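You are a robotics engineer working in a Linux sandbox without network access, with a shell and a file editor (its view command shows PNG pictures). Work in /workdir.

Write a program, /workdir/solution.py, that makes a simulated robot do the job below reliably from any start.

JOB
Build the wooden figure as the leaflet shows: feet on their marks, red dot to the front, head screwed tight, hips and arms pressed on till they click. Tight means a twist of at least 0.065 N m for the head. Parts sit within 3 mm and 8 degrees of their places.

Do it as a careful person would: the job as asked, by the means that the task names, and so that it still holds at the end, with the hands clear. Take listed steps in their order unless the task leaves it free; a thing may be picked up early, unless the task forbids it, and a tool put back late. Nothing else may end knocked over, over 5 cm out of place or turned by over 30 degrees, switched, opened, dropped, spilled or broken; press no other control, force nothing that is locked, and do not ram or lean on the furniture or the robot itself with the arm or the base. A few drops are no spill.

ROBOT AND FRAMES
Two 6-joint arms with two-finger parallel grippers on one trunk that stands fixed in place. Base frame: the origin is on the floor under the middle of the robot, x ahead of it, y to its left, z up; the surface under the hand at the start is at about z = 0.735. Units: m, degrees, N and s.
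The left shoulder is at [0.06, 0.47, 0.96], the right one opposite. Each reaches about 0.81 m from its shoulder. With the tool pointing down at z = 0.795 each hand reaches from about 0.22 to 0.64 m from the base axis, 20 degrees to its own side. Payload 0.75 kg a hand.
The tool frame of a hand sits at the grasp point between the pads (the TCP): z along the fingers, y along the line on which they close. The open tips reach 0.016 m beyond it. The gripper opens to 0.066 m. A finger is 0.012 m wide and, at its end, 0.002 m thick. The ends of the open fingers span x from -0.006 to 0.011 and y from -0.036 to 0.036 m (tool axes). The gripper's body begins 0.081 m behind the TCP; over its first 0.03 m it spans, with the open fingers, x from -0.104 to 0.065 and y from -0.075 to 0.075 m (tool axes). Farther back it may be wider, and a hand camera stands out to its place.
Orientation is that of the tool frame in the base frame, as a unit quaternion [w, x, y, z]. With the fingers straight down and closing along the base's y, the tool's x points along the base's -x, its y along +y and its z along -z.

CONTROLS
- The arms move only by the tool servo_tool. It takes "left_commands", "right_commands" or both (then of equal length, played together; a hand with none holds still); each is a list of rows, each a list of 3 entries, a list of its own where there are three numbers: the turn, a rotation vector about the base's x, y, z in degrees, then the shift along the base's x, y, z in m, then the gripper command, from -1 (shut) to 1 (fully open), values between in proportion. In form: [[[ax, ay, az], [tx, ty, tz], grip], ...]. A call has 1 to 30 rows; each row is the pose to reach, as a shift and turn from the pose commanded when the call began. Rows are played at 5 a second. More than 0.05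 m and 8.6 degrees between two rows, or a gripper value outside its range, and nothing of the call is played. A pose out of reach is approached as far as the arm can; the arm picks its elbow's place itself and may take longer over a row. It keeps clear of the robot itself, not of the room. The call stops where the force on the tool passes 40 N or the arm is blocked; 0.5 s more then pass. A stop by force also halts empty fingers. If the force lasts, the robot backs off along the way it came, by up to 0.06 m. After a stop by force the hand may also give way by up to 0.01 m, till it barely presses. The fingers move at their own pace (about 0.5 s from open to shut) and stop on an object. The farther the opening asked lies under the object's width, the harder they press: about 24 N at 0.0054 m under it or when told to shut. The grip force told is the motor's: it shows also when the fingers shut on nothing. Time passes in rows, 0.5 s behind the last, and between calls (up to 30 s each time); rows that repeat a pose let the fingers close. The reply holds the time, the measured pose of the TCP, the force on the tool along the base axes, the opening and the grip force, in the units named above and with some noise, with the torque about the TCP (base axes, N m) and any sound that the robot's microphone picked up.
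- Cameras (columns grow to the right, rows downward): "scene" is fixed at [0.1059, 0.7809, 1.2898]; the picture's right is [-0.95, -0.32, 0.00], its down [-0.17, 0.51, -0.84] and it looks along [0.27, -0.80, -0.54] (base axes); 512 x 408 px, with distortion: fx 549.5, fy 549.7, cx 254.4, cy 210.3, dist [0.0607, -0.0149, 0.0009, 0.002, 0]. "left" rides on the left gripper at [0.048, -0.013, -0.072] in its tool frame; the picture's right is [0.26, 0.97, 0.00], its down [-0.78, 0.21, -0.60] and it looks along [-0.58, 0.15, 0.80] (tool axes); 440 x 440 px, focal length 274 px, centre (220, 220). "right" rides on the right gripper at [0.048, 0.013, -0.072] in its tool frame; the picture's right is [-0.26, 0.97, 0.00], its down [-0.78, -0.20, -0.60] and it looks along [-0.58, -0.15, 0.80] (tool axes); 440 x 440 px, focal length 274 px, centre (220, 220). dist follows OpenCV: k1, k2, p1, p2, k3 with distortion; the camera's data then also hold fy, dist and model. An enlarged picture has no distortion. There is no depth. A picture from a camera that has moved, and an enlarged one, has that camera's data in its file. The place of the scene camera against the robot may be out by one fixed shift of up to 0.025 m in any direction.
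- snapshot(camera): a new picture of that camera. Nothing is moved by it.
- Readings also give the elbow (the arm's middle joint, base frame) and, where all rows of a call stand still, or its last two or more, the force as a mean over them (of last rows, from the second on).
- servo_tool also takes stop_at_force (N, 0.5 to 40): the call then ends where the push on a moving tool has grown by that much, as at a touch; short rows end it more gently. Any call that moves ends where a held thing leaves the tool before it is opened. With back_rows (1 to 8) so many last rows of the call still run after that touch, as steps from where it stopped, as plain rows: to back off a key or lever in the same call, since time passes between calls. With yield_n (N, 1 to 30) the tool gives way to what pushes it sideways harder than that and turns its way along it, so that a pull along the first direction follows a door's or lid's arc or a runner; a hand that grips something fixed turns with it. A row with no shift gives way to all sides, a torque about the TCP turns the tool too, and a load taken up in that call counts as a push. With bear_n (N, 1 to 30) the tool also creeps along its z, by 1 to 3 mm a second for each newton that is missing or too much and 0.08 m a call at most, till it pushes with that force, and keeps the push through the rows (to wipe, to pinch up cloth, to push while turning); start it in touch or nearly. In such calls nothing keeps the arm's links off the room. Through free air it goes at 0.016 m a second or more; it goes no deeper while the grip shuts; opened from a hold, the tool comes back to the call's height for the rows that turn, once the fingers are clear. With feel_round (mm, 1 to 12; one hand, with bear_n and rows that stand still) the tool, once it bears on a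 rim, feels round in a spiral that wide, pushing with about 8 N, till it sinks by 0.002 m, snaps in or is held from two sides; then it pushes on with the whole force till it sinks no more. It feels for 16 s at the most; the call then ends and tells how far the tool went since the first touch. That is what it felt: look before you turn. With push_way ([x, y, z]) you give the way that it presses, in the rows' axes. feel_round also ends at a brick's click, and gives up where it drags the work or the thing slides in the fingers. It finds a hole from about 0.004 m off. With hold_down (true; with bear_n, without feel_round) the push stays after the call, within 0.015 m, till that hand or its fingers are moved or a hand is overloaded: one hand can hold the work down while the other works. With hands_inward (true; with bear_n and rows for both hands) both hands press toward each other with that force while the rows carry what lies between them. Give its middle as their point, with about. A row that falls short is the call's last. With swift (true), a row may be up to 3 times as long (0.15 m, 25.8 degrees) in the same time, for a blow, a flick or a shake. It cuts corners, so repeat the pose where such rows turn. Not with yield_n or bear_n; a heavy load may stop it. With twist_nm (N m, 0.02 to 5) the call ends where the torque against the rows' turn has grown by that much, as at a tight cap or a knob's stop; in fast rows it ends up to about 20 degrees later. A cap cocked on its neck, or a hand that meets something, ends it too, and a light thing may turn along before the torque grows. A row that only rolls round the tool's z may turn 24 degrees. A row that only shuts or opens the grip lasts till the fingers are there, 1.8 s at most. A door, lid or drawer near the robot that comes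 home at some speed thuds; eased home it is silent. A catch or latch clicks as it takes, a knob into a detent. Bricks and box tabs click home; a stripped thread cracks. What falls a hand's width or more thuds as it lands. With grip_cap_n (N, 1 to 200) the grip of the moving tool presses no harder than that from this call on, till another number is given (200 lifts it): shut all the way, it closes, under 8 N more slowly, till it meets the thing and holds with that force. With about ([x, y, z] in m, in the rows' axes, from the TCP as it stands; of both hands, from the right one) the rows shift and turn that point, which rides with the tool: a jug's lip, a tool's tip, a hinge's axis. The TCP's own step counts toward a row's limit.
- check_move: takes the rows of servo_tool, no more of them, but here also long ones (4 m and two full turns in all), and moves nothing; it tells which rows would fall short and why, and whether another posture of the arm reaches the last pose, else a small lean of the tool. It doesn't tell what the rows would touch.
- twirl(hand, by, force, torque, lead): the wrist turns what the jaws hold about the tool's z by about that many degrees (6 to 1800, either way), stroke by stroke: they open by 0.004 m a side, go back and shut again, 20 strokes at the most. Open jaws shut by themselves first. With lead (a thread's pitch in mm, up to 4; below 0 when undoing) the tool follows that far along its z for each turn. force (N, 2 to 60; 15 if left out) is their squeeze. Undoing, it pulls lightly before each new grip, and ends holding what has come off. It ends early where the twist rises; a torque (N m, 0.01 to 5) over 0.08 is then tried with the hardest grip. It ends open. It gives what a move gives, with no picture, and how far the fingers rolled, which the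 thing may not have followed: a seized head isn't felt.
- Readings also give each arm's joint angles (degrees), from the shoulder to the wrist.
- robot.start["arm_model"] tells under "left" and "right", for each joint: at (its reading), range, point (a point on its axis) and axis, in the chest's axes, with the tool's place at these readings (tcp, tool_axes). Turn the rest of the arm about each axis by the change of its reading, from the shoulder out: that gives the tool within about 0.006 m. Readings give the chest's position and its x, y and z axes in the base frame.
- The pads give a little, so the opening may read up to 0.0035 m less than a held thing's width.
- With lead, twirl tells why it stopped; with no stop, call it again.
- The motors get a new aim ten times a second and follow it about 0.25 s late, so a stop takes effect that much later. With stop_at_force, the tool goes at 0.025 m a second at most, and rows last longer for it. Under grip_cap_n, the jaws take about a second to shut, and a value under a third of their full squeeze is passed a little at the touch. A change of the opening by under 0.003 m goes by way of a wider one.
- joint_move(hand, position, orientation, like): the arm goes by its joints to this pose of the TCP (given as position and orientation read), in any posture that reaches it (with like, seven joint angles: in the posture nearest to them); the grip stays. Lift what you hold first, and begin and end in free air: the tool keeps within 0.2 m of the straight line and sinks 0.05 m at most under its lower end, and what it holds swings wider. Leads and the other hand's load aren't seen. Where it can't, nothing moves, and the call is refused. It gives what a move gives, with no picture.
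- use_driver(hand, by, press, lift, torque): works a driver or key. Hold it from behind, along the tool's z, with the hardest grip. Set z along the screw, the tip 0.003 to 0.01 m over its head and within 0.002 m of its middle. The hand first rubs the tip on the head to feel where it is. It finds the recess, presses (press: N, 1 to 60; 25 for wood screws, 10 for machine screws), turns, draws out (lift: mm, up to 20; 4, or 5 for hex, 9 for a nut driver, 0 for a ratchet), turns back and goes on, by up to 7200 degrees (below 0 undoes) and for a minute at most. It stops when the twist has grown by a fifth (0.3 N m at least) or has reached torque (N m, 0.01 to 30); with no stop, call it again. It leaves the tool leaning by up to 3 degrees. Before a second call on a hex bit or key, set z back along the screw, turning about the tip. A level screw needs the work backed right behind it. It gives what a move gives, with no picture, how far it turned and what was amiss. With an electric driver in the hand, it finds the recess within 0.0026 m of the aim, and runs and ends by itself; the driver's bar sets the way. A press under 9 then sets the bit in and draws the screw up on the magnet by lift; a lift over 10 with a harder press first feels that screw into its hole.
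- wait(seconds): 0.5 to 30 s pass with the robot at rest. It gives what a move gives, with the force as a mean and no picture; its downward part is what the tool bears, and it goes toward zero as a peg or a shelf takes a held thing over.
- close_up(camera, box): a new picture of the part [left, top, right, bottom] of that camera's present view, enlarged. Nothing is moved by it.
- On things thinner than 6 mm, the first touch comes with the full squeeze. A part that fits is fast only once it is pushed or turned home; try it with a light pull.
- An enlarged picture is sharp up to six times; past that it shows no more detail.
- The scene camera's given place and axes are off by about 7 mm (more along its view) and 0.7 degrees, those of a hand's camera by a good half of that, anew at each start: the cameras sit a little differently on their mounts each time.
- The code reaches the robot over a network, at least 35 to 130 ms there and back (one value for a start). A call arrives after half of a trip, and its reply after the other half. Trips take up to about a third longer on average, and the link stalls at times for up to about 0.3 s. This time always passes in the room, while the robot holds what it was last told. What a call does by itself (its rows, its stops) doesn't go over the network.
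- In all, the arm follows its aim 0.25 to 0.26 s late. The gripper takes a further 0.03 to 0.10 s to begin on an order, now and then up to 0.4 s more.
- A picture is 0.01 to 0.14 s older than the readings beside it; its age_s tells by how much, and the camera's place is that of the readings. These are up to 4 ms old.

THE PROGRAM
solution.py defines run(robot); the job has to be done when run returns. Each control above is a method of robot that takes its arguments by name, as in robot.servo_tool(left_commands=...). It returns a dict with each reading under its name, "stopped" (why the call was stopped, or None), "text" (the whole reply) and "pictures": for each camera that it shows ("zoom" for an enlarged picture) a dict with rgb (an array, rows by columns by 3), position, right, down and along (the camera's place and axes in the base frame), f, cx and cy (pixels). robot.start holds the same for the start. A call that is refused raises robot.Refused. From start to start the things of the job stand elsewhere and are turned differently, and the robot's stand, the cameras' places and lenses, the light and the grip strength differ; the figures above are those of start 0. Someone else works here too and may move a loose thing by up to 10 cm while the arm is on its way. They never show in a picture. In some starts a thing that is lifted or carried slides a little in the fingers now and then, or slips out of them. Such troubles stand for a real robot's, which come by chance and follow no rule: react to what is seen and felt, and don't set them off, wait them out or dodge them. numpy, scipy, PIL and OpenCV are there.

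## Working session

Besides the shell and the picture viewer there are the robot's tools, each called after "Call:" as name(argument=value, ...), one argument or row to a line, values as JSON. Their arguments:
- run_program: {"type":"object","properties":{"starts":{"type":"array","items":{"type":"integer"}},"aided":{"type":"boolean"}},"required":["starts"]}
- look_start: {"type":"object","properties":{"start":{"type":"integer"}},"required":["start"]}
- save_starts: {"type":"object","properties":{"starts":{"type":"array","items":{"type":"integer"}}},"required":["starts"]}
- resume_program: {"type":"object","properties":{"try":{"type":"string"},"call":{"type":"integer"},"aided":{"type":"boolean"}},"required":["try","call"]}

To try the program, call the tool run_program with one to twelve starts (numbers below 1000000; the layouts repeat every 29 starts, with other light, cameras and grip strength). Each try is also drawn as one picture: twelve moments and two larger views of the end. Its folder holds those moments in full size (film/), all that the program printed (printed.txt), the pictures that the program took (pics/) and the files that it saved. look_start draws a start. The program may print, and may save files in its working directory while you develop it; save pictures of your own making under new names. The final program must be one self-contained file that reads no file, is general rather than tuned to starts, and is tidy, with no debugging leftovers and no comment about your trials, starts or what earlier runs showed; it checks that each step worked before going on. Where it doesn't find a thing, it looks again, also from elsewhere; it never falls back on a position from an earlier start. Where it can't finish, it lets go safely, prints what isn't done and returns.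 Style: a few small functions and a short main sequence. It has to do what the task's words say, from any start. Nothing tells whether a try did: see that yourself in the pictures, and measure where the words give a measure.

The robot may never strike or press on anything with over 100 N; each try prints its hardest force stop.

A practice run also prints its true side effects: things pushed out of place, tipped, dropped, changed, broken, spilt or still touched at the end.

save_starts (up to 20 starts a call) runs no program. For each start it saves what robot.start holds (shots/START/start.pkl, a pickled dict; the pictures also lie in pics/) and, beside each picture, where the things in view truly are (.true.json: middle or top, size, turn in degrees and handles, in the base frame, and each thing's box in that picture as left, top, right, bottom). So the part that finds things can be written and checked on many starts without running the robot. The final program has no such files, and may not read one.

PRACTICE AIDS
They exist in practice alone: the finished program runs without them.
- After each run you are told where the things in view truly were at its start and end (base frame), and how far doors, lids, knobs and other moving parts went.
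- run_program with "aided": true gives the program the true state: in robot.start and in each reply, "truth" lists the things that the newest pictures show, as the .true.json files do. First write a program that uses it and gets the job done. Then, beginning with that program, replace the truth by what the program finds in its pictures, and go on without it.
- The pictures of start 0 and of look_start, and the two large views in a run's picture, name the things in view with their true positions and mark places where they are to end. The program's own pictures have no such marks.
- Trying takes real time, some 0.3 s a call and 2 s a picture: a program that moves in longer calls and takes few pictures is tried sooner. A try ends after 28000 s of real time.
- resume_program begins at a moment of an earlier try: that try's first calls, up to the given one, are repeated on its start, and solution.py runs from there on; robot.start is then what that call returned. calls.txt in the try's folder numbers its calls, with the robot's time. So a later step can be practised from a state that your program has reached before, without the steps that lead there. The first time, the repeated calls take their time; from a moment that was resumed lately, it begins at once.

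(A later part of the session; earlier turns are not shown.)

```bash
cd /workdir; cat src/a_geometry.py src/b_shapes.py
```

```text
"""Builds the wooden figure with two soft arms, guided by the two hand cameras."""
import itertools
from collections import namedtuple
from functools import cache, cached_property

import cv2
import numpy as np
from scipy.optimize import least_squares
from scipy.spatial import ConvexHull, cKDTree
from scipy.spatial.transform import Rotation

cv2.setNumThreads(1)
inv, norm, rad, deg = np.linalg.inv, np.linalg.norm, np.radians, np.degrees

# ---------------------------------------------------------------- geometry

TABLE, BOARD, DISC = 0.735, 0.747, 0.7555
UP = np.array([0.0, 0.0, 1.0])
SIDE = {"left": -1, "right": 1}
JOINT_LOW, JOINT_HIGH = rad([-175, -104, 2, -175, -105, -175]), rad([175, 70, 170, 175, 126, 175])
UPPER_ARM, FOREARM, WRIST = np.array([0.0595, 0.0, 0.3]), 0.3, 0.1997


def spin(axis, angle):
    """4 x 4 turns about a coordinate axis, for one angle or an array of them."""
    i, j = (axis + 1) % 3, (axis + 2) % 3
    T = np.zeros(np.shape(angle) + (4, 4))
    T[..., axis, axis] = T[..., 3, 3] = 1
    T[..., i, i] = T[..., j, j] = np.cos(angle)
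    T[..., j, i] = np.sin(angle)
    T[..., i, j] = -T[..., j, i]
    return T


def shift(x, y, z):
    T = np.eye(4)
    T[:3, 3] = x, y, z
    return T


def placed(T, origins):
    """The turns of the poses T at other origins."""
    T = np.array(np.broadcast_to(T, np.broadcast_shapes(T.shape[:-2], np.shape(origins)[:-1]) + (4, 4)))
    T[..., :3, 3] = origins
    return T


def raised(T, height):
    return placed(T, T[..., :3, 3] + height * UP)


def twist(x):
    """The pose that a rotation vector and a shift stand for."""
    T = shift(*x[3:6])
    T[:3, :3] = cv2.Rodrigues(np.array(x[:3], float))[0]
    return T


def turn_of(T):
    return Rotation.from_matrix(T[..., :3, :3]).as_rotvec()


def nudge(T, x):
    """T turned about its own origin and shifted, both along the parent's axes."""
    moved = twist(x) @ T
    moved[:3, 3] = T[:3, 3] + x[3:6]
    return moved


def backed(T, distance):
    """Tool poses drawn back along the fingers."""
    return T @ shift(0, 0, -distance)


def gap(A, B):
    """The nudge that takes pose A to pose B."""
    return np.r_[turn_of(B @ inv(A)), B[:3, 3] - A[:3, 3]]


def apply(T, points):
    return points @ np.swapaxes(T[..., :3, :3], -1, -2) + (T[..., None, :3, 3] if T.ndim > 2 else T[:3, 3])


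def unit(v):
    return v / np.maximum(norm(v, axis=-1, keepdims=True), 1e-12)


def heading(v):
    return np.arctan2(v[1], v[0])


def wrap(angle):
    return (angle + np.pi) % (2 * np.pi) - np.pi


def tool_turn(azimuth, lean, roll=0.0):
    """Fingers pointing down, then leant towards the azimuth and rolled (degrees)."""
    return spin(2, rad(azimuth)) @ spin(1, rad(180 - lean)) @ spin(2, rad(roll))


def shoulder(side):
    return np.array([0.06, -0.47 * SIDE[side], 0.96])


def links(side, q):
    """Poses of the elbow, the wrist and the tool at the joint angles q (... x 6)."""
    elbow = shift(*shoulder(side)) @ spin(2, q[..., 0]) @ spin(1, q[..., 1]) @ shift(*UPPER_ARM)
    wrist = elbow @ spin(1, q[..., 2]) @ shift(0, 0, FOREARM) @ spin(2, q[..., 3])
    return elbow, wrist, wrist @ spin(1, q[..., 4]) @ spin(2, q[..., 5]) @ shift(0, 0, WRIST)


def joints(side, T, offsets=0.0):
    """Joint angles for tool poses, and by how much they clear the limits (below 0: out of reach)."""
    w = T[..., :3, 3] - WRIST * T[..., :3, 2] - shoulder(side)
    upper, kink = norm(UPPER_ARM), np.arctan2(UPPER_ARM[0], UPPER_ARM[2])
    c = ((w * w).sum(-1) - upper**2 - FOREARM**2) / (2 * upper * FOREARM)
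    bend = np.arccos(np.clip(c, -1, 1))
    yaw = np.arctan2(w[..., 1], w[..., 0])
    pitch = np.arctan2(np.hypot(w[..., 0], w[..., 1]), w[..., 2]) - kink
    pitch = pitch - np.arctan2(FOREARM * np.sin(bend), upper + FOREARM * np.cos(bend))
    M = spin(1, -pitch - bend - kink) @ spin(2, -yaw) @ T
    q = np.stack([yaw, pitch, bend + kink, np.arctan2(M[..., 1, 2], M[..., 0, 2]),
                  np.arccos(np.clip(M[..., 2, 2], -1, 1)), np.arctan2(M[..., 2, 1], -M[..., 2, 0])], -1) - offsets
    room = np.minimum(q - JOINT_LOW, JOINT_HIGH - q).min(-1)
    return q, np.minimum(np.minimum(room, q[..., 4] - rad(10)), (0.985 - c) * 3)


def camera_mount(side):
    s = SIDE[side]
    u, _, v = np.linalg.svd([[-0.2558 * s, -0.7763, -0.5762], [0.9667, -0.2054 * s, -0.1525 * s], [0, -0.596, 0.803]])
    T = shift(0.0482, 0.0128 * s, -0.0726)
    T[:3, :3] = u @ v
    return T


# ---------------------------------------------------------------- shapes, as convex lumps (sizes in mm)

# An outline of a material is not traced where it lies over one of the materials listed with it.
MATERIALS = {"wood": ["wood"], "brown": ["wood", "metal", "brown"], "metal": ["wood", "metal"],
             "black": ["black", "wood"], "mark": ["wood", "metal"]}


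class Lump:
    def __init__(self, points, kind="wood", traced=True):
        self.points, self.kind, self.traced = np.reshape(points, (-1, 3)) / 1000, kind, traced

    @cached_property
    def planes(self):
        return ConvexHull(self.points).equations

    @cached_property
    def skin(self):
        """Points about 2.5 mm apart all over the surface."""
        if self.kind == "mark":
            return self.points
        patches = []
        for corners in self.points[ConvexHull(self.points).simplices]:
            n = int(np.ptp(corners, axis=0).max() / 0.002) + 2
            a, b = np.triu_indices(n)
            patches.append(np.c_[a, b - a, n - 1 - b] @ corners / (n - 1))
        return thinned(np.vstack(patches), 0.0025)


def thinned(points, spacing):
    """One point from each cell of a grid."""
    cells = np.rint(points / spacing).astype(np.int64) @ [1, 1 << 20, 1 << 40]
    return points[np.unique(cells, return_index=True)[1]]


def skin_of(shape):
    return np.vstack([lump.skin for lump in shape])


def rings(rows, power=2.0, count=24):
    """Superellipses with the rows (z, radius) or (z, half width, half depth)."""
    a = np.arange(count) * 2 * np.pi / count
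    c, s = (np.sign(v) * abs(v) ** (2 / power) for v in (np.cos(a), np.sin(a)))
    return np.vstack([np.c_[row[1] * c, row[-1] * s, np.full(count, row[0])] for row in rows])


def ball(radius):
    return rings([(radius * np.sin(a), radius * np.cos(a)) for a in rad(np.arange(-80, 81, 20))], count=16)


def box(x, y, z):
    return np.array(list(itertools.product(x, y, z)), float)


def limb(points, x, z, angle):
    """Points laid from (x, z) along the direction that is turned by the angle from up towards x."""
    return apply(shift(x, 0, z) @ spin(1, rad(angle)), points)


def turned(*rows):
    return Lump(rings(rows))


def arm_shape(*joints_xz):
    """An arm about the middle of its shoulder ball, from the (x, z) of its top, elbow, wrist and tip."""
    profiles = [[(0, 6.5), (0.12, 6.9), (0.3, 6.9), (0.6, 6.1), (0.88, 5.3)],
                [(0.1, 5.4), (0.3, 6.0), (0.55, 5.4), (0.93, 4.0)],
                [(0.1, 2.9, 3.6), (0.3, 4.2, 5.2), (0.5, 4.6, 5.6), (0.75, 4.0, 4.9), (1, 2.0, 2.5)]]
    lumps = [Lump(ball(8.8))]
    for (a, b), profile in zip(itertools.pairwise(np.array(joints_xz)), profiles):
        rows = [(row[0] * norm(b - a), *row[1:]) for row in profile]
        lumps.append(Lump(limb(rings(rows, count=16), *a, deg(np.arctan2(*(b - a))))))
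    return lumps + [Lump(ball(r) + [x, 0, z]) for (x, z), r in zip(joints_xz[1:3], (5.4, 3.8))]


def foot_mark(x):
    a = np.arange(32) * np.pi / 16 + np.pi / 32
    return Lump(np.c_[x + 9.1 * np.cos(a), 8.55 * np.sin(a) + np.where(a < np.pi, 19.2, -1.0), 0 * a], "mark")


def finger_shape(s):
    tip = np.array([(-1.3, 0, 16), (8.9, 0, 16), (8.4, 1.7, 16), (-1.5, 1, 16),
                    (-16.8, 4.3, -26), (18.1, 4.8, -26), (16.2, 21.1, -26), (-17.3, 19.5, -26)])
    root = np.vstack([tip[4:], box((-30, 33), (3, 30), (-60, -45))])
    return [Lump(tip * [1, s, 1], "black"), Lump(root * [1, s, 1], "black", False)]


FINGERS = [finger_shape(1), finger_shape(-1)]
GRIPPER_BODY = [Lump(box((-30, 30), (-78, 78), (-125, -77)), "black", False),
                Lump(box((-104, -30), (-25, 25), (-135, -93)), "black", False),
                Lump(box((38, 66), (-28, 28), (-95, -68)), "black", False)]
SHAPES = {
    "base": [foot_mark(13), foot_mark(-13),
             Lump(rings([(-6.3, 62), (-3.2, 61.2), (-0.9, 58.9), (0, 55.7)], count=64), "brown"),
             Lump(rings([(-20.5, 62), (-6.3, 62)], count=64), "brown", False)]
            + [Lump(rings([(0, 1.8), (119.5, 1.8), (123.5, 0.8)], count=12) + [x, 0, 0], "metal") for x in (13, -13)],
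    "shin": [turned((16, 4.9), (22, 5.7), (30, 7.0), (38, 8.2), (44, 8.55), (48, 8.4), (52, 8.0), (56, 6.8)),
             Lump(ball(5.7) + [0, 0, 12.2]),
             Lump(np.vstack([rings([(0, r), (7.5, r)], 2.6, 16) + [0, y, 0] for y, r in ((-1.7, 6.3), (19.4, 6.8))]))],
    "thigh": [turned((9, 7.1), (20, 8.6), (30, 9.8), (36, 10.5), (40, 10.7), (45, 9.8)),
              turned((0, 5.1), (2, 6.4), (4, 7), (6, 7), (8, 6.3), (9.5, 5)),
              turned((45, 7.5), (47, 8.35), (49, 8.75), (51, 8.75), (53, 8.25), (56, 6.35))],
    "hips": [Lump(rings([(0, 22.3, 13.4), (3, 24.1, 14.8), (8, 25.1, 15.3), (14, 23.6, 14.2), (20, 21.2, 12.8),
                         (28, 16.3, 10)], 2.45, 32)),
             Lump(box((-2.45, 2.45), (-2.45, 2.45), (28, 83)), "metal"),
             Lump(rings([(83, 1.7), (102.3, 1.7), (103, 1.1)], count=12), "metal")],
    "waist": [turned((0, 9.9), (2, 11), (4.5, 11.8), (7, 12.05), (9.5, 11.8), (12, 11), (14, 9.9))],
    "chest": [Lump(rings([(0, 15.9, 10.1), (10, 18.9, 11.7), (20, 21.6, 13.3), (28, 23.6, 14.4), (34, 24, 14.7),
                          (39, 22.3, 12.7), (42, 18, 10.3)], 2.5, 32))]
             + [Lump(box((20 * s, 39.6 * s), (-2.6, 2.6), (23.6, 25.4)), "metal") for s in (1, -1)]
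             + [Lump(box((34 * s, 38 * s), (-1.9, 1.9), (25.4, 35)), "metal") for s in (1, -1)],
    "neck": [turned((0, 6.1), (2, 6.75), (5.5, 7), (9, 6.75), (11, 6.1))],
    "head": [turned((0, 6.7), (3, 8.7), (7, 10.5), (12, 11.95), (17, 12.8), (21, 12.9), (25, 12.1), (28, 10.8),
                    (31, 8.5), (33, 5.2), (34, 1.8))],
    "hanging arm": arm_shape((9.3, -5.4), (20.9, -41.8), (25.8, -74.8), (27, -96.1)),
    "waving arm": arm_shape((-8, 0.7), (-44.1, 3.6), (-64.5, 30.7), (-75.1, 48.8)),
}


def untraced(shape):
    """The same shape as mere background, which hides outlines or blends with them."""
    return [Lump(lump.points * 1000, lump.kind, False) for lump in shape if lump.kind != "mark"]


BACKGROUND = {name: untraced(shape) for name, shape in SHAPES.items()}
```

```bash
cd /workdir; cat src/c_vision.py src/d_hand.py
```

```text
# ---------------------------------------------------------------- fitting shapes to pictures

TABLE_TINT = np.array([-0.52, 0.005])


def tints(rgb):
    """Warmth and greenness of colours, both independent of the brightness."""
    r, g, b = np.moveaxis(np.log(rgb + 6.0), -1, 0)
    return np.stack([r - b, g - (r + b) / 2], -1)


def soft(x):
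    return np.clip(0.5 + x, 0, 1)


def colour_classes(rgb, cast):
    """How much each colour looks like each material, from 0 to 1."""
    warmth, green = np.moveaxis(tints(rgb) - cast, -1, 0)
    light = rgb.max(-1)
    warm = soft((warmth - 0.2) / 0.15) * soft((light - 18) / 12)
    yellow = green / np.maximum(warmth, 0.25)
    return {"warm": warm, "wood": warm * soft((yellow - 0.07) / 0.08) * soft((0.42 - yellow) / 0.1),
            "brown": warm * soft((0.07 - yellow) / 0.08) * soft((yellow + 0.27) / 0.1),
            "red": warm * soft((-0.3 - yellow) / 0.1) * soft((warmth - 0.6) / 0.2),
            "cloth": soft((warmth - 0.7) / 0.2) * soft((green - 0.33) / 0.1),
            "shade": soft((warmth + 0.17) / 0.2) * soft((green - 0.02) / 0.05),
            "blue": soft((-0.3 - warmth) / 0.15) * soft((light - 24) / 15),
            "black": soft((70 - light) / 40)}


def colour_cast(rgb, known):
    """How far the table's blue is off in a picture; the known cast if it shows little of the table."""
    tint = tints(cv2.GaussianBlur(rgb.astype(np.float32), (0, 0), 1.5))
    table = (tint[..., 0] < -0.22) & (rgb.max(-1) > 80)
    return np.median(tint[table], 0) - TABLE_TINT if table.mean() > 0.08 else known


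class View:
    """A picture with its lens, its camera's pose and colour cast, and the grippers as they stood."""

    def __init__(self, picture, camera, cast, fingers, other_hand):
        self.rgb = np.ascontiguousarray(picture["rgb"])
        self.f, self.centre = picture["f"], np.array([picture["cx"], picture["cy"]]) - 0.5
        self.size = np.array(self.rgb.shape[1::-1])
        self.camera, self.cast, self.fingers, self.other_hand = camera, cast, fingers, other_hand

    def pixels(self, points):
        return self.project(apply(inv(self.camera), points))

    def bodies(self, things, camera=None):
        """The (shape, pose) of the things and then of the grippers, in the camera's frame."""
        seen = inv(self.camera if camera is None else camera)
        return [(shape, seen @ T) for shape, T in things + self.other_hand] + self.fingers

    def project(self, X):
        return X[..., :2] / np.maximum(X[..., 2:], 0.004) * self.f + self.centre

    def ray(self, uv):
        return unit(np.append((uv - self.centre) / self.f, np.ones(np.shape(uv)[:-1] + (1,)), -1))

    def shows(self, uv, border=2):
        return ((uv > border) & (uv < self.size - 1 - border)).all(-1)

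    def sample(self, uv, image=None):
        image = self.rgb if image is None else image
        return cv2.remap(image, uv.astype(np.float32), None, cv2.INTER_LINEAR, borderMode=cv2.BORDER_REPLICATE)

    def classes(self):
        return colour_classes(cv2.GaussianBlur(self.rgb.astype(np.float32), (0, 0), 0.7), self.cast)


def paint(image, uv, value=1):
    """Fills the convex hull of the points."""
    cv2.fillConvexPoly(image, cv2.convexHull(np.rint(np.clip(uv, -9000, 9000) * 8).astype(np.int32)), value, shift=3)


def outline(view, lump, T, spacing):
    """Points of a lump that lie on its outline in the picture, with the outward normals there."""
    uv = view.project(apply(T, lump.points))
    first = cv2.convexHull(uv.astype(np.float32), returnPoints=False)[:, 0]
    second = np.roll(first, -1)
    side = uv[second] - uv[first]
    length = norm(side, axis=1) + 1e-9
    run = np.cumsum(length)
    at = np.arange(spacing / 2, run[-1], max(spacing, run[-1] / 400))
    k = np.searchsorted(run, at)
    back = ((run[k] - at) / length[k])[:, None]
    return lump.points[first[k]] * back + lump.points[second[k]] * (1 - back), unit(side[k, ::-1] * [1, -1])


def hidden(X, lump, T):
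    """Which points (camera frame) lie behind a lump at the pose T."""
    normals = lump.planes[:, :3] @ T[:3, :3].T
    start, rate = lump.planes[:, 3] - normals @ T[:3, 3] - 0.0004, X @ normals.T
    t = -start / np.where(abs(rate) < 1e-9, 1e-9, rate)
    enter, leave = np.where(rate < 0, t, 0).max(1), np.where(rate > 0, t, 9).min(1)
    return (enter < leave) & (enter < 1)


def visible_edges(view, bodies, spacing):
    """Rows of (body, material, point, normal) for the outlines that nothing hides or blends with."""
    cover = {kind: np.zeros(view.size[::-1], np.uint8) for kind in MATERIALS}
    lumps = []
    for index, (shape, T) in enumerate(bodies):
        for lump in shape:
            X = apply(T, lump.points)
            uv = view.project(X)
            if X[:, 2].max() > 0.01 and (uv.max(0) > 0).all() and (uv.min(0) < view.size).all():
                paint(cover[lump.kind], uv)
                lumps.append((index, lump, T))
    rows = [np.zeros((0, 7))]
    for index, lump, T in lumps:
        if lump.traced:
            points, normals = outline(view, lump, T, spacing)
            X = apply(T, points)
            uv = view.project(X)
            keep = view.shows(uv, 4)
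            x, y = np.clip(np.rint(uv + 3 * normals), 0, view.size - 1).astype(int).T
            for kind in MATERIALS[lump.kind]:
                keep &= cover[kind][y, x] == 0
            for _, other, To in lumps:
                if other.kind == "black" != lump.kind and keep.any():
                    keep[keep] = ~hidden(X[keep], other, To)
            label = np.tile([index, list(MATERIALS).index(lump.kind)], (keep.sum(), 1))
            rows.append(np.c_[label, points[keep], normals[keep]])
    return np.vstack(rows)


def find_edges(view, uv, normals, kinds, reach):
    """Offsets along the normals to the edges that best suit the materials, and how clear these are."""
    step = max(0.5, reach / 14)
    s = np.arange(-17, 18) * step + 0.0
    s = np.r_[s[0] - np.arange(5, 0, -1) * step, s, s[-1] + np.arange(1, 6) * step]
    rgb = view.sample(uv[:, None] + s[:, None] * normals[:, None]).astype(np.float32)
    rgb = cv2.GaussianBlur(rgb, (7, 1), max(0.6 / step, 0.6), sigmaY=1e-3)
    root = np.sqrt(rgb + 4)
    slope = np.gradient(root, axis=1) / min(step, 1.0)
    contrast, rise = norm(slope, axis=2), slope.sum(2) / 1.7
    hue = norm(np.gradient(tints(rgb + 8) * [7, 22], axis=1), axis=2) / min(step, 1.0) + 0.35 * contrast
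    wide = max(1, round(2 / step))
    look = colour_classes(rgb, view.cast)
    inner, outer = (lambda a: np.roll(a, wide, 1)), (lambda a: np.roll(a, -wide, 1))
    wooden = np.maximum(inner(0.2 * look["warm"] + 0.8 * look["wood"]), inner(look["shade"]) * outer(look["blue"]))
    pale = root.min(2)
    score = np.choose(kinds[:, None], [
        hue * wooden * (1 - 0.8 * outer(look["wood"])),
        hue * inner(look["warm"]) * (1 - outer(look["warm"])),
        (0.4 * contrast + 0.25 * hue) * (1 - 0.8 * inner(np.maximum(look["blue"], look["wood"]))),
        np.maximum(rise, 0) * inner(look["black"]),
        0.5 * (pale - np.maximum(np.roll(pale, 2 * wide, 1), np.roll(pale, -2 * wide, 1))),
    ])
    k = (score * np.exp(-0.5 * (s / reach) ** 2) * (abs(s) <= 1.22 * reach)).argmax(1)
    sharp = np.choose(kinds[:, None], [contrast + 0.3 * hue] * 3 + [contrast, pale])
    n, k = np.arange(len(k)), np.clip(k, 3, len(s) - 4)
    clear = score[n, k]
    for _ in range(2):
        k = k + np.argmax([sharp[n, k - 1], sharp[n, k], sharp[n, k + 1]], 0) - 1
    a, b, c = sharp[n, k - 1], sharp[n, k], sharp[n, k + 1]
    return s[k] + step * np.clip(0.5 * (a - c) / np.minimum(a - 2 * b + c, -1e-6), -1, 1), soft((clear - 0.3) / 0.3)


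Fit = namedtuple("Fit", "x information support")


def fit(views, scene, sigma, reaches, start=None):
    """Finds the parameters x under which the outlines of scene(x) lie on the edges in the pictures.

    scene(x) lists, for each view, its (shape, pose in the camera's frame); sigma is the spread of
    each parameter about 0, and reaches are the search ranges (m) of the successive rounds.
    support[view][body] counts the outline points that found their edge, and all that are in sight.
    """
    sigma = np.asarray(sigma, float)
    x = np.zeros(len(sigma)) if start is None else np.array(start, float)
    for reach in reaches:
        now, moved = scene(x), [scene(x + step) for step in np.eye(len(x)) * 1e-6]
        rates, misses, trusts, scales, owners = [], [], [], [], []
        for v, view in enumerate(views):
            rows = visible_edges(view, now[v], 7)
            if not len(rows):
                continue
            body, kinds, normals = rows[:, 0].astype(int), rows[:, 1].astype(int), rows[:, 5:]
            points = np.c_[rows[:, 2:5], np.ones(len(rows))]
            poses = np.array([T for _, T in now[v]])
            X = np.einsum("nij,nj->ni", poses[body], points)[:, :3]
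            pixel = np.median(X[:, 2]) / view.f
            pixels = np.clip(reach / pixel, 2.5, 70)
            miss, trust = find_edges(view, view.project(X), normals, kinds, pixels)
            pull = np.c_[normals, -(normals * X[:, :2]).sum(1) / X[:, 2]] * view.f / X[:, 2:]
            change = (np.array([[T for _, T in m[v]] for m in moved]) - poses)[:, :, :3].reshape(len(x), -1, 12) * 1e6
            noise = 1.0 + 0.0003 / pixel
            rates.append(np.einsum("knp,np->nk", change[:, body], (pull[:, :, None] * points[:, None]).reshape(-1, 12))
                         / noise)
            misses.append(miss / noise)
            trusts.append(trust * np.where(kinds == 2, 0.5, 1))
            scales.append(np.full(len(miss), max(pixels / 4, 0.4 + 0.0001 / pixel) / noise))
            owners.append(np.c_[np.full(len(miss), v), body])
        support = [np.zeros((len(bodies), 2)) for bodies in now]
        if not rates:
            return Fit(x, np.diag(sigma**-2), support)
        J, miss, trust, scale = (np.concatenate(a) for a in (rates, misses, trusts, scales))
        step = np.zeros(len(x))
        for widen in (3, 2, 1.4, 1, 1):
            weight = trust / (1 + ((miss - J @ step) / (scale * widen)) ** 2) ** 2
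            information = (J.T * weight) @ J + np.diag(sigma**-2)
            step = np.linalg.solve(information, J.T @ (weight * miss) - x / sigma**2)
        x = x + step
    for (v, body), good in zip(np.vstack(owners), (abs(miss - J @ step) < 0.65) & (trust > 0.2)):
        support[v][body] += good, 1
    return Fit(x, information, support)


# ---------------------------------------------------------------- the robot

FULL_OPENING = 0.066
BACKLASH = rad([0.15, 0.65, 0.3, 0.05, 0.05, 0.05])
PLAIN_FINGERS = [untraced(finger) for finger in FINGERS]


class Trouble(Exception):
    """A step has not worked, but another attempt may."""


class Rig:
    """The robot with its two hands, its newest readings and the number of clicks it has heard."""

    def __init__(self, robot):
        self.robot, self.readings, self.clicks = robot, dict(robot.start), 0
        self.hands = [Hand(self, side) for side in SIDE]

    def call(self, control, **arguments):
        try:
            reply = getattr(self.robot, control)(**arguments)
        except self.robot.Refused as refusal:
            raise Trouble(f"{control} was refused: {refusal}")
        self.readings.update(reply)
        self.clicks += "click" in reply["text"].lower()
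        return reply


class Hand:
    """One arm. Poses are true ones: the readings corrected by the calibration."""

    def __init__(self, rig, side):
        self.rig, self.side = rig, side
        self.offsets, self.stand, self.mount = np.zeros(6), np.eye(4), camera_mount(side)
        self.cast, self.lag, self.grip = np.array([0.1, 0.0]), np.zeros(6), 1.0
        self.held, self.hold = None, None

    def read(self, name):
        return self.rig.readings[f"{self.side}_{name}"]

    @property
    def other(self):
        return self.rig.hands[self is self.rig.hands[0]]

    @property
    def opening(self):
        return self.read("grip_width")

    @property
    def q(self):
        T = shift(*self.read("position"))
        T[:3, :3] = Rotation.from_quat(np.roll(self.read("orientation"), -1)).as_matrix()
        return joints(self.side, T)[0]

    @property
    def tool(self):
        return self.tool_at(self.q)

    def tool_at(self, q):
        return self.stand @ links(self.side, q + self.offsets)[2]

    def solve(self, T):
        return joints(self.side, inv(self.stand) @ T, self.offsets)

    def rows(self, aims):
        """Rows of servo_tool that lead from the present joint angles through the aims."""
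        start = links(self.side, self.q)[2]
        gaps = [gap(start, T) for T in links(self.side, np.asarray(aims))[2]]
        return [[deg(g[:3]).tolist(), g[3:].tolist(), self.grip] for g in gaps]

    def servo(self, rows, **options):
        return self.rig.call("servo_tool", **{self.side + "_commands": rows}, **options)

    def spaced(self, corners, step, angle):
        """Joint angles along straight joint moves through the corners, in steps of limited size."""
        path = []
        for a, b in itertools.pairwise(corners):
            T = links(self.side, np.linspace(a, b, 7))[2]
            far = norm(np.diff(T[:, :3, 3], axis=0), axis=1).max() * 6 / step
            wide = max(norm(turn_of(T[1:] @ inv(T[:-1])), axis=1).max() * 6, abs(b - a).max() / 1.5) / rad(angle)
            path += list(np.linspace(a, b, int(max(far, wide)) + 2)[1:])

    def play(self, path, touching=False):
        """Follows joint angles, leading each joint by the play that its friction causes."""
        while len(path):
            part, path = path[:24], path[24:]
            start, lag, aims = self.q, self.lag, [self.q]
            for q, step in zip(part, np.diff(np.vstack([start, part]), axis=0)):
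                lag = np.clip(lag + 5 * step, -BACKLASH, BACKLASH)
                aims.append(q + lag - self.lag)
            aims = self.spaced(aims, 0.046, 8)[:29]
            reply = self.servo(self.rows(np.vstack([aims, aims[-1]])))
            self.lag = self.lag + aims[-1] - self.q
            if not touching or reply["stopped"]:
                self.lag = np.clip(self.lag, -BACKLASH, BACKLASH)
            if reply["stopped"]:
                raise Trouble(f"the {self.side} hand was stopped: {reply['stopped']}")

    def line(self, goal, step=0.012, touching=False):
        """Moves the tool straight to a pose."""
        start = self.tool
        way = gap(start, goal)
        count = int(max(norm(way[3:]) / step, norm(way[:3]) / (8 * step))) + 1
        path, room = self.solve(np.array([nudge(start, way * k / count) for k in range(1, count + 1)]))
        if room.min() < -rad(4) or abs(np.diff(np.vstack([self.q, path]), axis=0)).max() > 1:
            raise Trouble(f"the {self.side} hand cannot reach that far")
        self.play(path, touching)

    def settle(self, goal, within=0.001, attempts=4):
        """Repeats small corrections till the tool rests near the pose; gives the distance that is left."""
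        for attempt in range(attempts + 1):
            miss = gap(self.tool, goal)
            miss = np.hypot(norm(miss[3:]), 0.05 * norm(miss[:3]))
            if miss < within or attempt == attempts:
                return miss
            self.line(goal)

    def open_to(self, width, **options):
        self.grip = float(np.clip(2 * width / FULL_OPENING - 1, -1, 1))
        self.servo([[[0, 0, 0], [0, 0, 0], self.grip]] * 4, **options)

    def gripper(self, T, fingers=PLAIN_FINGERS):
        """The (shape, pose) of the fingers of this hand with its tool at T."""
        return [(shape, T @ shift(0, s * self.opening / 2, 0)) for shape, s in zip(fingers, (1, -1))]

    def look(self, point=None, radius=0.0):
        """A picture of the whole view, or one enlarged to the ball of that radius about a point."""
        if point is None:
            reply = self.rig.call("snapshot", camera=self.side)
        else:
            X = apply(inv(self.tool @ self.mount), point)
            half = float(np.clip(274 * radius / max(X[2], 0.01), 37, 220))
            u, v = np.clip(220 + 274 * X[:2] / max(X[2], 0.01), half, 440 - half).tolist()
            reply = self.rig.call("close_up", camera=self.side, box=[u - half, v - half, u + half, v + half])
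        picture = next(iter(reply["pictures"].values()))
        camera = self.tool @ self.mount
        if point is None:
            self.cast = colour_cast(picture["rgb"], self.cast)
        other = self.other.gripper(self.other.tool, FINGERS) + [(GRIPPER_BODY, self.other.tool)]
        return View(picture, camera, self.cast, self.gripper(inv(self.mount)), other)

    def aimed(self, point, turns, distance, dip=0.0):
        """Tool poses with the given turns whose camera sees the point so many degrees off the fingertips."""
        sight = np.stack([0 * dip, -np.sin(rad(dip)), np.cos(rad(dip))], -1) * np.asarray(distance)[..., None]
        return placed(turns, point - (turns[..., :3, :3] @ apply(self.mount, sight)[..., None])[..., 0])
```

```bash
cd /workdir; cat src/e_world.py src/f_calibrate.py
```

```text
# ---------------------------------------------------------------- the table top, and moving clear of it

def gripper_balls():
    """Balls (x, y, z, radius, side of the finger that carries it) which fill a shut gripper, in m."""
    balls = []
    for z, s in itertools.product((14.5, 11, 6, 0, -8, -18, -30, -45, -60), (1, -1)):
        t = (16 - z) / 42
        r = max(1.5, 1.2 + 7.3 * t)
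        balls += [(x, s * (0.7 + 11.7 * t), z, r, s) for x in np.linspace(0.8 * r - 1.3 - 15.5 * t, 8.9 + 9.2 * t - 0.8 * r, 3)]
    balls += [(x, y, -93, 23, 0) for x in (-16, 16) for y in np.linspace(-62, 62, 5)]
    balls += [(x, 0, -118, 35, 0) for x in (-82, -50)] + [(52, y, -82, 23, 0) for y in (-13, 13)]
    balls += [(0, 0, z, 46, 0) for z in (-130, -165, -200)]
    return np.array(balls) * [0.001, 0.001, 0.001, 0.001, 1]


BALLS = gripper_balls()
BALL_SKIN = unit(ball(1)[::3])


def arm_balls(hand, q, opening):
    """Centres and radii of balls that fill the gripper and the forearm at the joint angles q (n x 6)."""
    elbow, wrist, tool = (hand.stand @ T for T in links(hand.side, q + hand.offsets))
    centres = apply(tool, BALLS[:, :3] + np.outer(BALLS[:, 4], [0, opening / 2, 0]))
    forearm = np.linspace(wrist[:, :3, 3], elbow[:, :3, 3], 6, axis=1)[:, 1:]
    return np.concatenate([centres, forearm], 1), np.r_[BALLS[:, 3], [0.045] * 5]


class Thing:
    def __init__(self, name, pose):
        self.name, self.pose, self.shape = name, pose, SHAPES[name]

    @property
    def skin(self):
        return apply(self.pose, skin_of(self.shape))

    @property
    def middle(self):
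        points = self.skin
        return (points.min(0) + points.max(0)) / 2


class Room:
    """What a hand has to keep clear of: points of things, the table and the robot's own stand."""

    def __init__(self, points):
        self.tree = cKDTree(np.vstack(points + [[0, 0, 0]]))

    def distance(self, points, limit=0.08, lift=0.0):
        near = np.minimum(self.tree.query(points, distance_upper_bound=limit)[0], limit)
        stand = np.hypot(np.maximum(points[..., 0] - 0.175, 0), np.maximum(points[..., 2] - 0.845, 0))
        column = np.hypot(norm(abs(points[..., :2]) - [0.06, 0.47], axis=-1), np.maximum(points[..., 2] - 0.97, 0))
        floor = points[..., 2] - TABLE
        return np.min([near, floor + lift * (floor > 0.0019), stand, column - 0.06], 0)

    def clearance(self, hand, q, opening, load=None, lift=0.0):
        """The least gap at each of the joint angles q; load holds points that ride on the tool."""
        centres, radii = arm_balls(hand, q, opening)
        small = radii < 0.012
        gaps = [(self.distance(centres[:, pick], limit, lift * (pick is small)) - radii[pick]).min(1)
                for pick, limit in ((small, 0.04), (~small, 0.075))]
        if load is not None:
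            gaps.append(self.distance(apply(hand.tool_at(q), load), 0.03).min(1))
        return np.min(gaps, 0)


def arm_skin(hand, q, opening, margin=0.012):
    centres, radii = arm_balls(hand, np.reshape(q, (-1, 6)), opening)
    return thinned((centres[:, :, None] + (radii[:, None, None] + margin) * BALL_SKIN).reshape(-1, 3), 0.008)


class World:
    """The base, the parts that are built onto it, the loose parts, and points of everything else."""

    def __init__(self):
        self.base, self.built, self.loose = None, [], []
        x, y = (a.ravel() for a in np.mgrid[0.2:0.8:0.012, -0.4:0.6:0.012])
        self.fixed = np.c_[x, y, np.clip(0.88 + 1.6 * (x - 0.5), 0.88, 1.02)]

    @property
    def figure(self):
        return [self.base] + self.built if self.base else []

    def built_shape(self):
        """The lumps of the parts on the base, in the base's frame."""
        return [Lump(apply(inv(self.base.pose) @ thing.pose, lump.points) * 1000, lump.kind)
                for thing in self.built for lump in thing.shape]

    def part(self, name):
        return next(thing for thing in self.figure if thing.name == name)

    def move_figure(self, pose):
        change = pose @ inv(self.base.pose)
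        for thing in self.figure:
            thing.pose = change @ thing.pose

    def room(self, without=(), hand=None):
        """The obstacles but for some things; with a hand, its other hand is one of them."""
        points = [self.fixed] + [thing.skin for thing in self.figure + self.loose if thing not in without]
        return Room(points + ([arm_skin(hand.other, hand.other.q, hand.other.opening)] if hand else []))

    def background(self, without=()):
        return [(BACKGROUND[thing.name], thing.pose) for thing in self.figure + self.loose if thing not in without]


def load_of(thing, hold):
    """Sparse points of a thing in the frame of the tool that holds it."""
    return thinned(apply(hold, skin_of(thing.shape)), 0.007)


def home(hand):
    return placed(tool_turn(25 * SIDE[hand.side], 10), [0.3, -0.38 * SIDE[hand.side], 1.08])


def detours(hand, T):
    """Joint angles of the pose T itself and of poses above it, behind it and nearer to the shoulder."""
    inward = unit((shoulder(hand.side) - T[:3, 3]) * [1, 1, 0])
    ways = [height * UP - back * T[:3, 2] + near * inward for height, back, near in [
        (0, 0, 0), (0.05, 0, 0), (0.02, 0.05, 0), (0.11, 0, 0), (0.08, 0.04, 0.04), (0.18, 0, 0.03), (0.24, 0, 0.08)]]
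    q, room = hand.solve(placed(T, T[:3, 3] + np.array(ways)))
    return [q[0]] + list(q[1:][room[1:] > 0])


def route(hand, room, start, goal, margin=0.02):
    """The shortest of a few joint paths that keeps the margin, save near its ends, or None."""
    load = load_of(hand.held, hand.hold) if hand.held else None
    first, last = (detours(hand, hand.tool_at(q)) for q in (start, goal))
    rest = hand.solve(home(hand))[0]
    choices = [[start, a, *middle, b, goal] for a in first for b in last for middle in ([], [rest], [(a + b + rest) / 3])]
    choices.sort(key=lambda c: (abs(np.diff(c, axis=0)) * [3, 3, 2, 1, 1, 0.7]).max(1).sum())
    ends = np.array([start, goal])
    at_ends, places = room.clearance(hand, ends, hand.opening, load), hand.tool_at(ends)[:, :3, 3]
    checked = {}

    def clear(a, b):
        key = a.tobytes() + b.tobytes()
        if key not in checked:
            q = hand.spaced([a, b], 0.014, 5)
            away = norm(hand.tool_at(q)[:, None, :3, 3] - places, axis=2)
            needed = np.minimum(margin, (np.minimum(at_ends, 0.012) - 0.002 + 0.2 * away).min(1))
            checked[key] = (room.clearance(hand, q, hand.opening, load) > needed).all()
        return checked[key]

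    for corners in choices:
        corners = [corners[0]] + [b for a, b in itertools.pairwise(corners) if abs(a - b).max() > 1e-3]
        if all(clear(a, b) for a, b in itertools.pairwise(corners)):
            return hand.spaced(corners + [goal], 0.028, 6)


def travel(world, hand, goal, within=0.004):
    """Takes a hand to a pose along a free path; the other hand makes way where it has to."""
    q, reach = hand.solve(goal)
    if reach < -rad(3):
        raise Trouble(f"a place is out of the {hand.side} hand's reach")
    path = route(hand, world.room([hand.held], hand), hand.q, q)
    if path is None and norm(gap(hand.other.tool, home(hand.other))[3:]) > 0.05:
        travel_home(world, hand.other)
        path = route(hand, world.room([hand.held], hand), hand.q, q)
    if path is None:
        path = route(hand, world.room([hand.held], hand), hand.q, q, 0.008)
    if path is None:
        raise Trouble(f"there is no free path for the {hand.side} hand")
    hand.play(path)
    if hand.settle(goal, within) > within + 0.008:
        raise Trouble(f"the {hand.side} hand did not get to its place")


def travel_home(world, hand):
    for margin in (0.02, 0.008, 0.0):
        path = route(hand, world.room([hand.held], hand), hand.q, hand.solve(home(hand))[0], margin)
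        if path is not None:
            return hand.play(path)
    raise Trouble(f"the {hand.side} hand has no free way back")


# ---------------------------------------------------------------- finding the base and calibrating the arms on it

def plan_view(view, image, centre, half, cell, height):
    """An image as seen from above on a level plane, with the cells' places; unseen cells are NaN."""
    steps = np.arange(-half, half + cell / 2, cell)
    places = np.stack(np.broadcast_arrays(centre[0] + steps[:, None], centre[1] + steps, height), -1)
    uv = view.pixels(places.reshape(-1, 3)).reshape(len(steps), -1, 2)
    return np.where(view.shows(uv), view.sample(uv, image.astype(np.float32)), np.nan), places


def gripper_mask(view):
    mask = np.zeros(view.size[::-1], np.uint8)
    for shape, T in view.bodies([]):
        for lump in shape:
            X = apply(T, lump.points)
            if X[:, 2].max() > 0.01 and (X[:, 2].min() > 0 or norm(X, axis=1).min() < 0.08):
                paint(mask, view.project(X))
    return cv2.dilate(mask, np.ones((5, 5), np.uint8)) > 0


def disc_candidates(view):
    """Places on the table where the picture shows something like a brown disc, best first."""
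    brown, places = plan_view(view, np.where(gripper_mask(view), np.nan, view.classes()["brown"]), (0.42, 0.05), 0.36, 0.004, DISC - 0.006)
    r = np.hypot(*np.mgrid[-21:22, -21:22]) * 4
    inside, around = r < 54, (r > 70) & (r < 82)
    score = cv2.filter2D(np.nan_to_num(brown, nan=0.4), -1, inside / inside.sum() - 0.7 * around / around.sum())
    peaks = (score == cv2.dilate(score, np.ones((21, 21), np.uint8))) & (score > 0.35)
    return places[peaks][np.argsort(-score[peaks])[:4]] + 0.006 * UP


def marks_pose(view, centre):
    """The level pose of the base near the centre that best explains the white marks, up to a half turn."""
    pale = view.rgb.min(2).astype(np.float32)
    lines = cv2.morphologyEx(np.log(pale + 10), cv2.MORPH_TOPHAT, np.ones((9, 9), np.uint8))
    lines = np.minimum(lines, 0.6) * cv2.blur(view.classes()["brown"].astype(np.float32), (13, 13))
    lines, places = plan_view(view, cv2.GaussianBlur(lines, (0, 0), 1.5), centre, 0.065, 0.001, DISC)
    marks = skin_of(SHAPES["base"][:2]).reshape(2, -1, 3) - [0, 0.0091, 0]
    found = []
    for yaw in rad(np.arange(0, 180, 6)):
        pattern = np.zeros((71, 71), np.float32)
        cv2.polylines(pattern, np.rint(apply(spin(2, yaw), marks)[..., 1::-1] * 1000 + 35).astype(np.int32), True, 1)
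        pattern = cv2.GaussianBlur(pattern, (0, 0), 1.0) - cv2.GaussianBlur(pattern, (0, 0), 4.0)
        score = cv2.filter2D(np.nan_to_num(lines), -1, pattern)[20:-20, 20:-20]
        found.append((score.max(), placed(spin(2, yaw), places[20:-20, 20:-20].reshape(-1, 3)[score.argmax()])))
    return max(found, key=lambda f: f[0])[1]


def sight_base(view, centre, built):
    """The base's pose as one picture shows it, with the information of that fit; None if it is not there."""
    marks, best = marks_pose(view, centre), (0.0, None)
    for turn in (0, np.pi):
        guess = marks @ spin(2, turn) @ shift(0, -0.0091, 0)
        for shape, reaches in ((SHAPES["base"][:4] + untraced(built), [0.005, 0.004, 0.003, 0.002]),
                               (SHAPES["base"] + built, [0.004, 0.003, 0.001, 0.0005])):
            result = fit([view], lambda x: [view.bodies([(shape, nudge(guess, x))])], [0.08] * 3 + [0.01] * 3, reaches)
            guess = nudge(guess, result.x)
        good, total = result.support[0][0]
        if total > 80 and good / total > max(best[0], 0.6):
            best = good / total, (guess, result.information)
    return best[1]


def find_base(world, hand, expected=None):
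    """Searches the hand's present view for the base; gives its pose and the information of the fit."""
    centres = [] if expected is None else [expected]
    for search in range(2):
        for centre in centres:
            sighting = sight_base(hand.look(centre + 0.035 * UP, 0.105), centre, world.built_shape())
            if sighting:
                return sighting
        centres = [] if search else disc_candidates(hand.look())


def calibrate_camera(hand):
    """Finds how the camera sits on the gripper from the outline of the open fingers."""
    view = hand.look()
    nominal = camera_mount(hand.side)
    result = fit([view], lambda x: [hand.gripper(inv(nudge(nominal, x)), FINGERS)], [0.008] * 3 + [0.005] * 3,
                 [0.01, 0.008, 0.006, 0.004, 0.003, 0.002, 0.001, 0.0005])
    hand.mount = nudge(nominal, result.x)
    return hand.mount, np.linalg.cholesky(result.information).T


Sighting = namedtuple("Sighting", "hand q seen weights epoch")
ERROR_SPREAD = np.r_[rad([1.5, 1.2, 1.0, 3.5, 3.0, 3.5]), [0.002] * 2, 0.0001, [0.002] * 3]


def fit_arms(hands, mounts, sightings):
    """Adjusts joint offsets, stands and camera mounts to the sightings; gives base poses and misfits."""
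    epochs = sorted({s.epoch for s in sightings})
    last = {s.epoch: s.hand.tool_at(s.q) @ s.hand.mount @ s.seen for s in sightings}
    flat = {e: shift(*T[:2, 3], DISC) @ spin(2, heading(T[:, 0])) for e, T in last.items()}

    def adopt(x):
        for hand, (mount, _), errors in zip(hands, mounts, x[:36].reshape(2, 18)):
            known = errors[:12] * ERROR_SPREAD
            hand.offsets, hand.mount = known[:6], nudge(mount, errors[12:] * 0.003)
            hand.stand = nudge(shift(*shoulder(hand.side)), known[6:]) @ shift(*-shoulder(hand.side))
        return {e: nudge(flat[e], np.array([0, 0, *p, 0]) * 0.01) for e, p in zip(epochs, x[36:].reshape(-1, 3))}

    def misfits(bases):
        return np.array([s.weights @ gap(bases[s.epoch], s.hand.tool_at(s.q) @ s.hand.mount @ s.seen) for s in sightings])

    def residuals(x):
        errors = x[:36].reshape(2, 18)
        cameras = [0.7 * weights @ e[12:] * 0.003 for (_, weights), e in zip(mounts, errors)]
        return np.r_[misfits(adopt(x)).ravel(), errors[:, :12].ravel(), np.ravel(cameras)]

    bases = adopt(least_squares(residuals, np.zeros(36 + 3 * len(epochs)), loss="soft_l1", f_scale=2, max_nfev=12).x)
    return bases[epochs[-1]], norm(misfits(bases), axis=1)


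def sighting_of(hand, found, epoch):
    pose, information = found
    spread = 2 * inv(information) + np.diag(np.r_[rad([0.2] * 3), [0.0006] * 3] ** 2)
    return Sighting(hand, hand.q, inv(hand.tool @ hand.mount) @ pose, np.linalg.cholesky(inv(spread)).T, epoch)


def grid(*axes):
    return np.array(list(itertools.product(*axes)), float).T


def varied_views(world, hand, point, count):
    """Poses that see a point with the arm in postures as different as may be, in a handy order."""
    azimuth, lean, roll, distance, dip = grid(heading(point - shoulder(hand.side)) * 180 / np.pi + np.array([-45, 0, 45]),
                                              (-25, -5, 15, 32), (-65, 0, 65), (0.25, 0.32), (6, 18))
    poses = hand.aimed(point, tool_turn(azimuth, lean, roll), distance, dip)
    q, reach = hand.solve(poses)
    good = (reach > rad(10)) & (world.room([], hand).clearance(hand, q, FULL_OPENING) > 0.025)
    poses, q, chosen = poses[good], q[good] * [2, 2, 2, 1, 1.5, 0.7], []
    while len(chosen) < min(count, len(q)):
        others = q[chosen] if chosen else q.mean(0)[None]
        chosen.append(norm(q[:, None] - others, axis=2).min(1).argmax())
    return poses[sorted(chosen, key=lambda k: q[k, 5])]


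def search_base(world, hands):
    """Looks over the table from one place after another till the base is seen."""
    for x, y, hand in [(x, y, hand) for x, y in ((0.4, 0.05), (0.3, 0.0), (0.5, 0.1), (0.4, 0.2), (0.4, -0.1)) for hand in hands]:
        pose = hand.aimed(np.array([x, y, TABLE]), tool_turn(35 * SIDE[hand.side], 5), 0.37, 10.0)
        if hand.solve(pose)[1] > 0:
            travel(world, hand, pose, 0.02)
            found = find_base(world, hand)
            if found:
                return hand, found
            travel_home(world, hand)
    raise Trouble("the base is nowhere to be seen")


def calibrate(world, hands):
    """Learns each arm's errors by looking at the base from many sides."""
    mounts = [calibrate_camera(hand) for hand in hands]
    first, found = search_base(world, hands)
    sightings = [sighting_of(first, found, 0)]
    base, _ = fit_arms(hands, mounts, sightings)
    for hand in (first, first.other):
        travel_home(world, hand.other)
        for pose in varied_views(world, hand, base[:3, 3] + 0.02 * UP, 7):
            travel(world, hand, pose, 0.02)
            found = find_base(world, hand, base[:3, 3])
            if found:
                sightings.append(sighting_of(hand, found, sightings[-1].epoch))
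                base, misfits = fit_arms(hands, mounts, sightings)
                if misfits.max() > 9:
                    sightings[-1] = sightings[-1]._replace(epoch=sightings[-1].epoch + 1)
                    base, misfits = fit_arms(hands, mounts, sightings)
    if min(sum(s.hand is hand for s in sightings) for hand in hands) < 4:
        raise Trouble("the base was seen too seldom to calibrate the arms")
    world.base = Thing("base", base)
```

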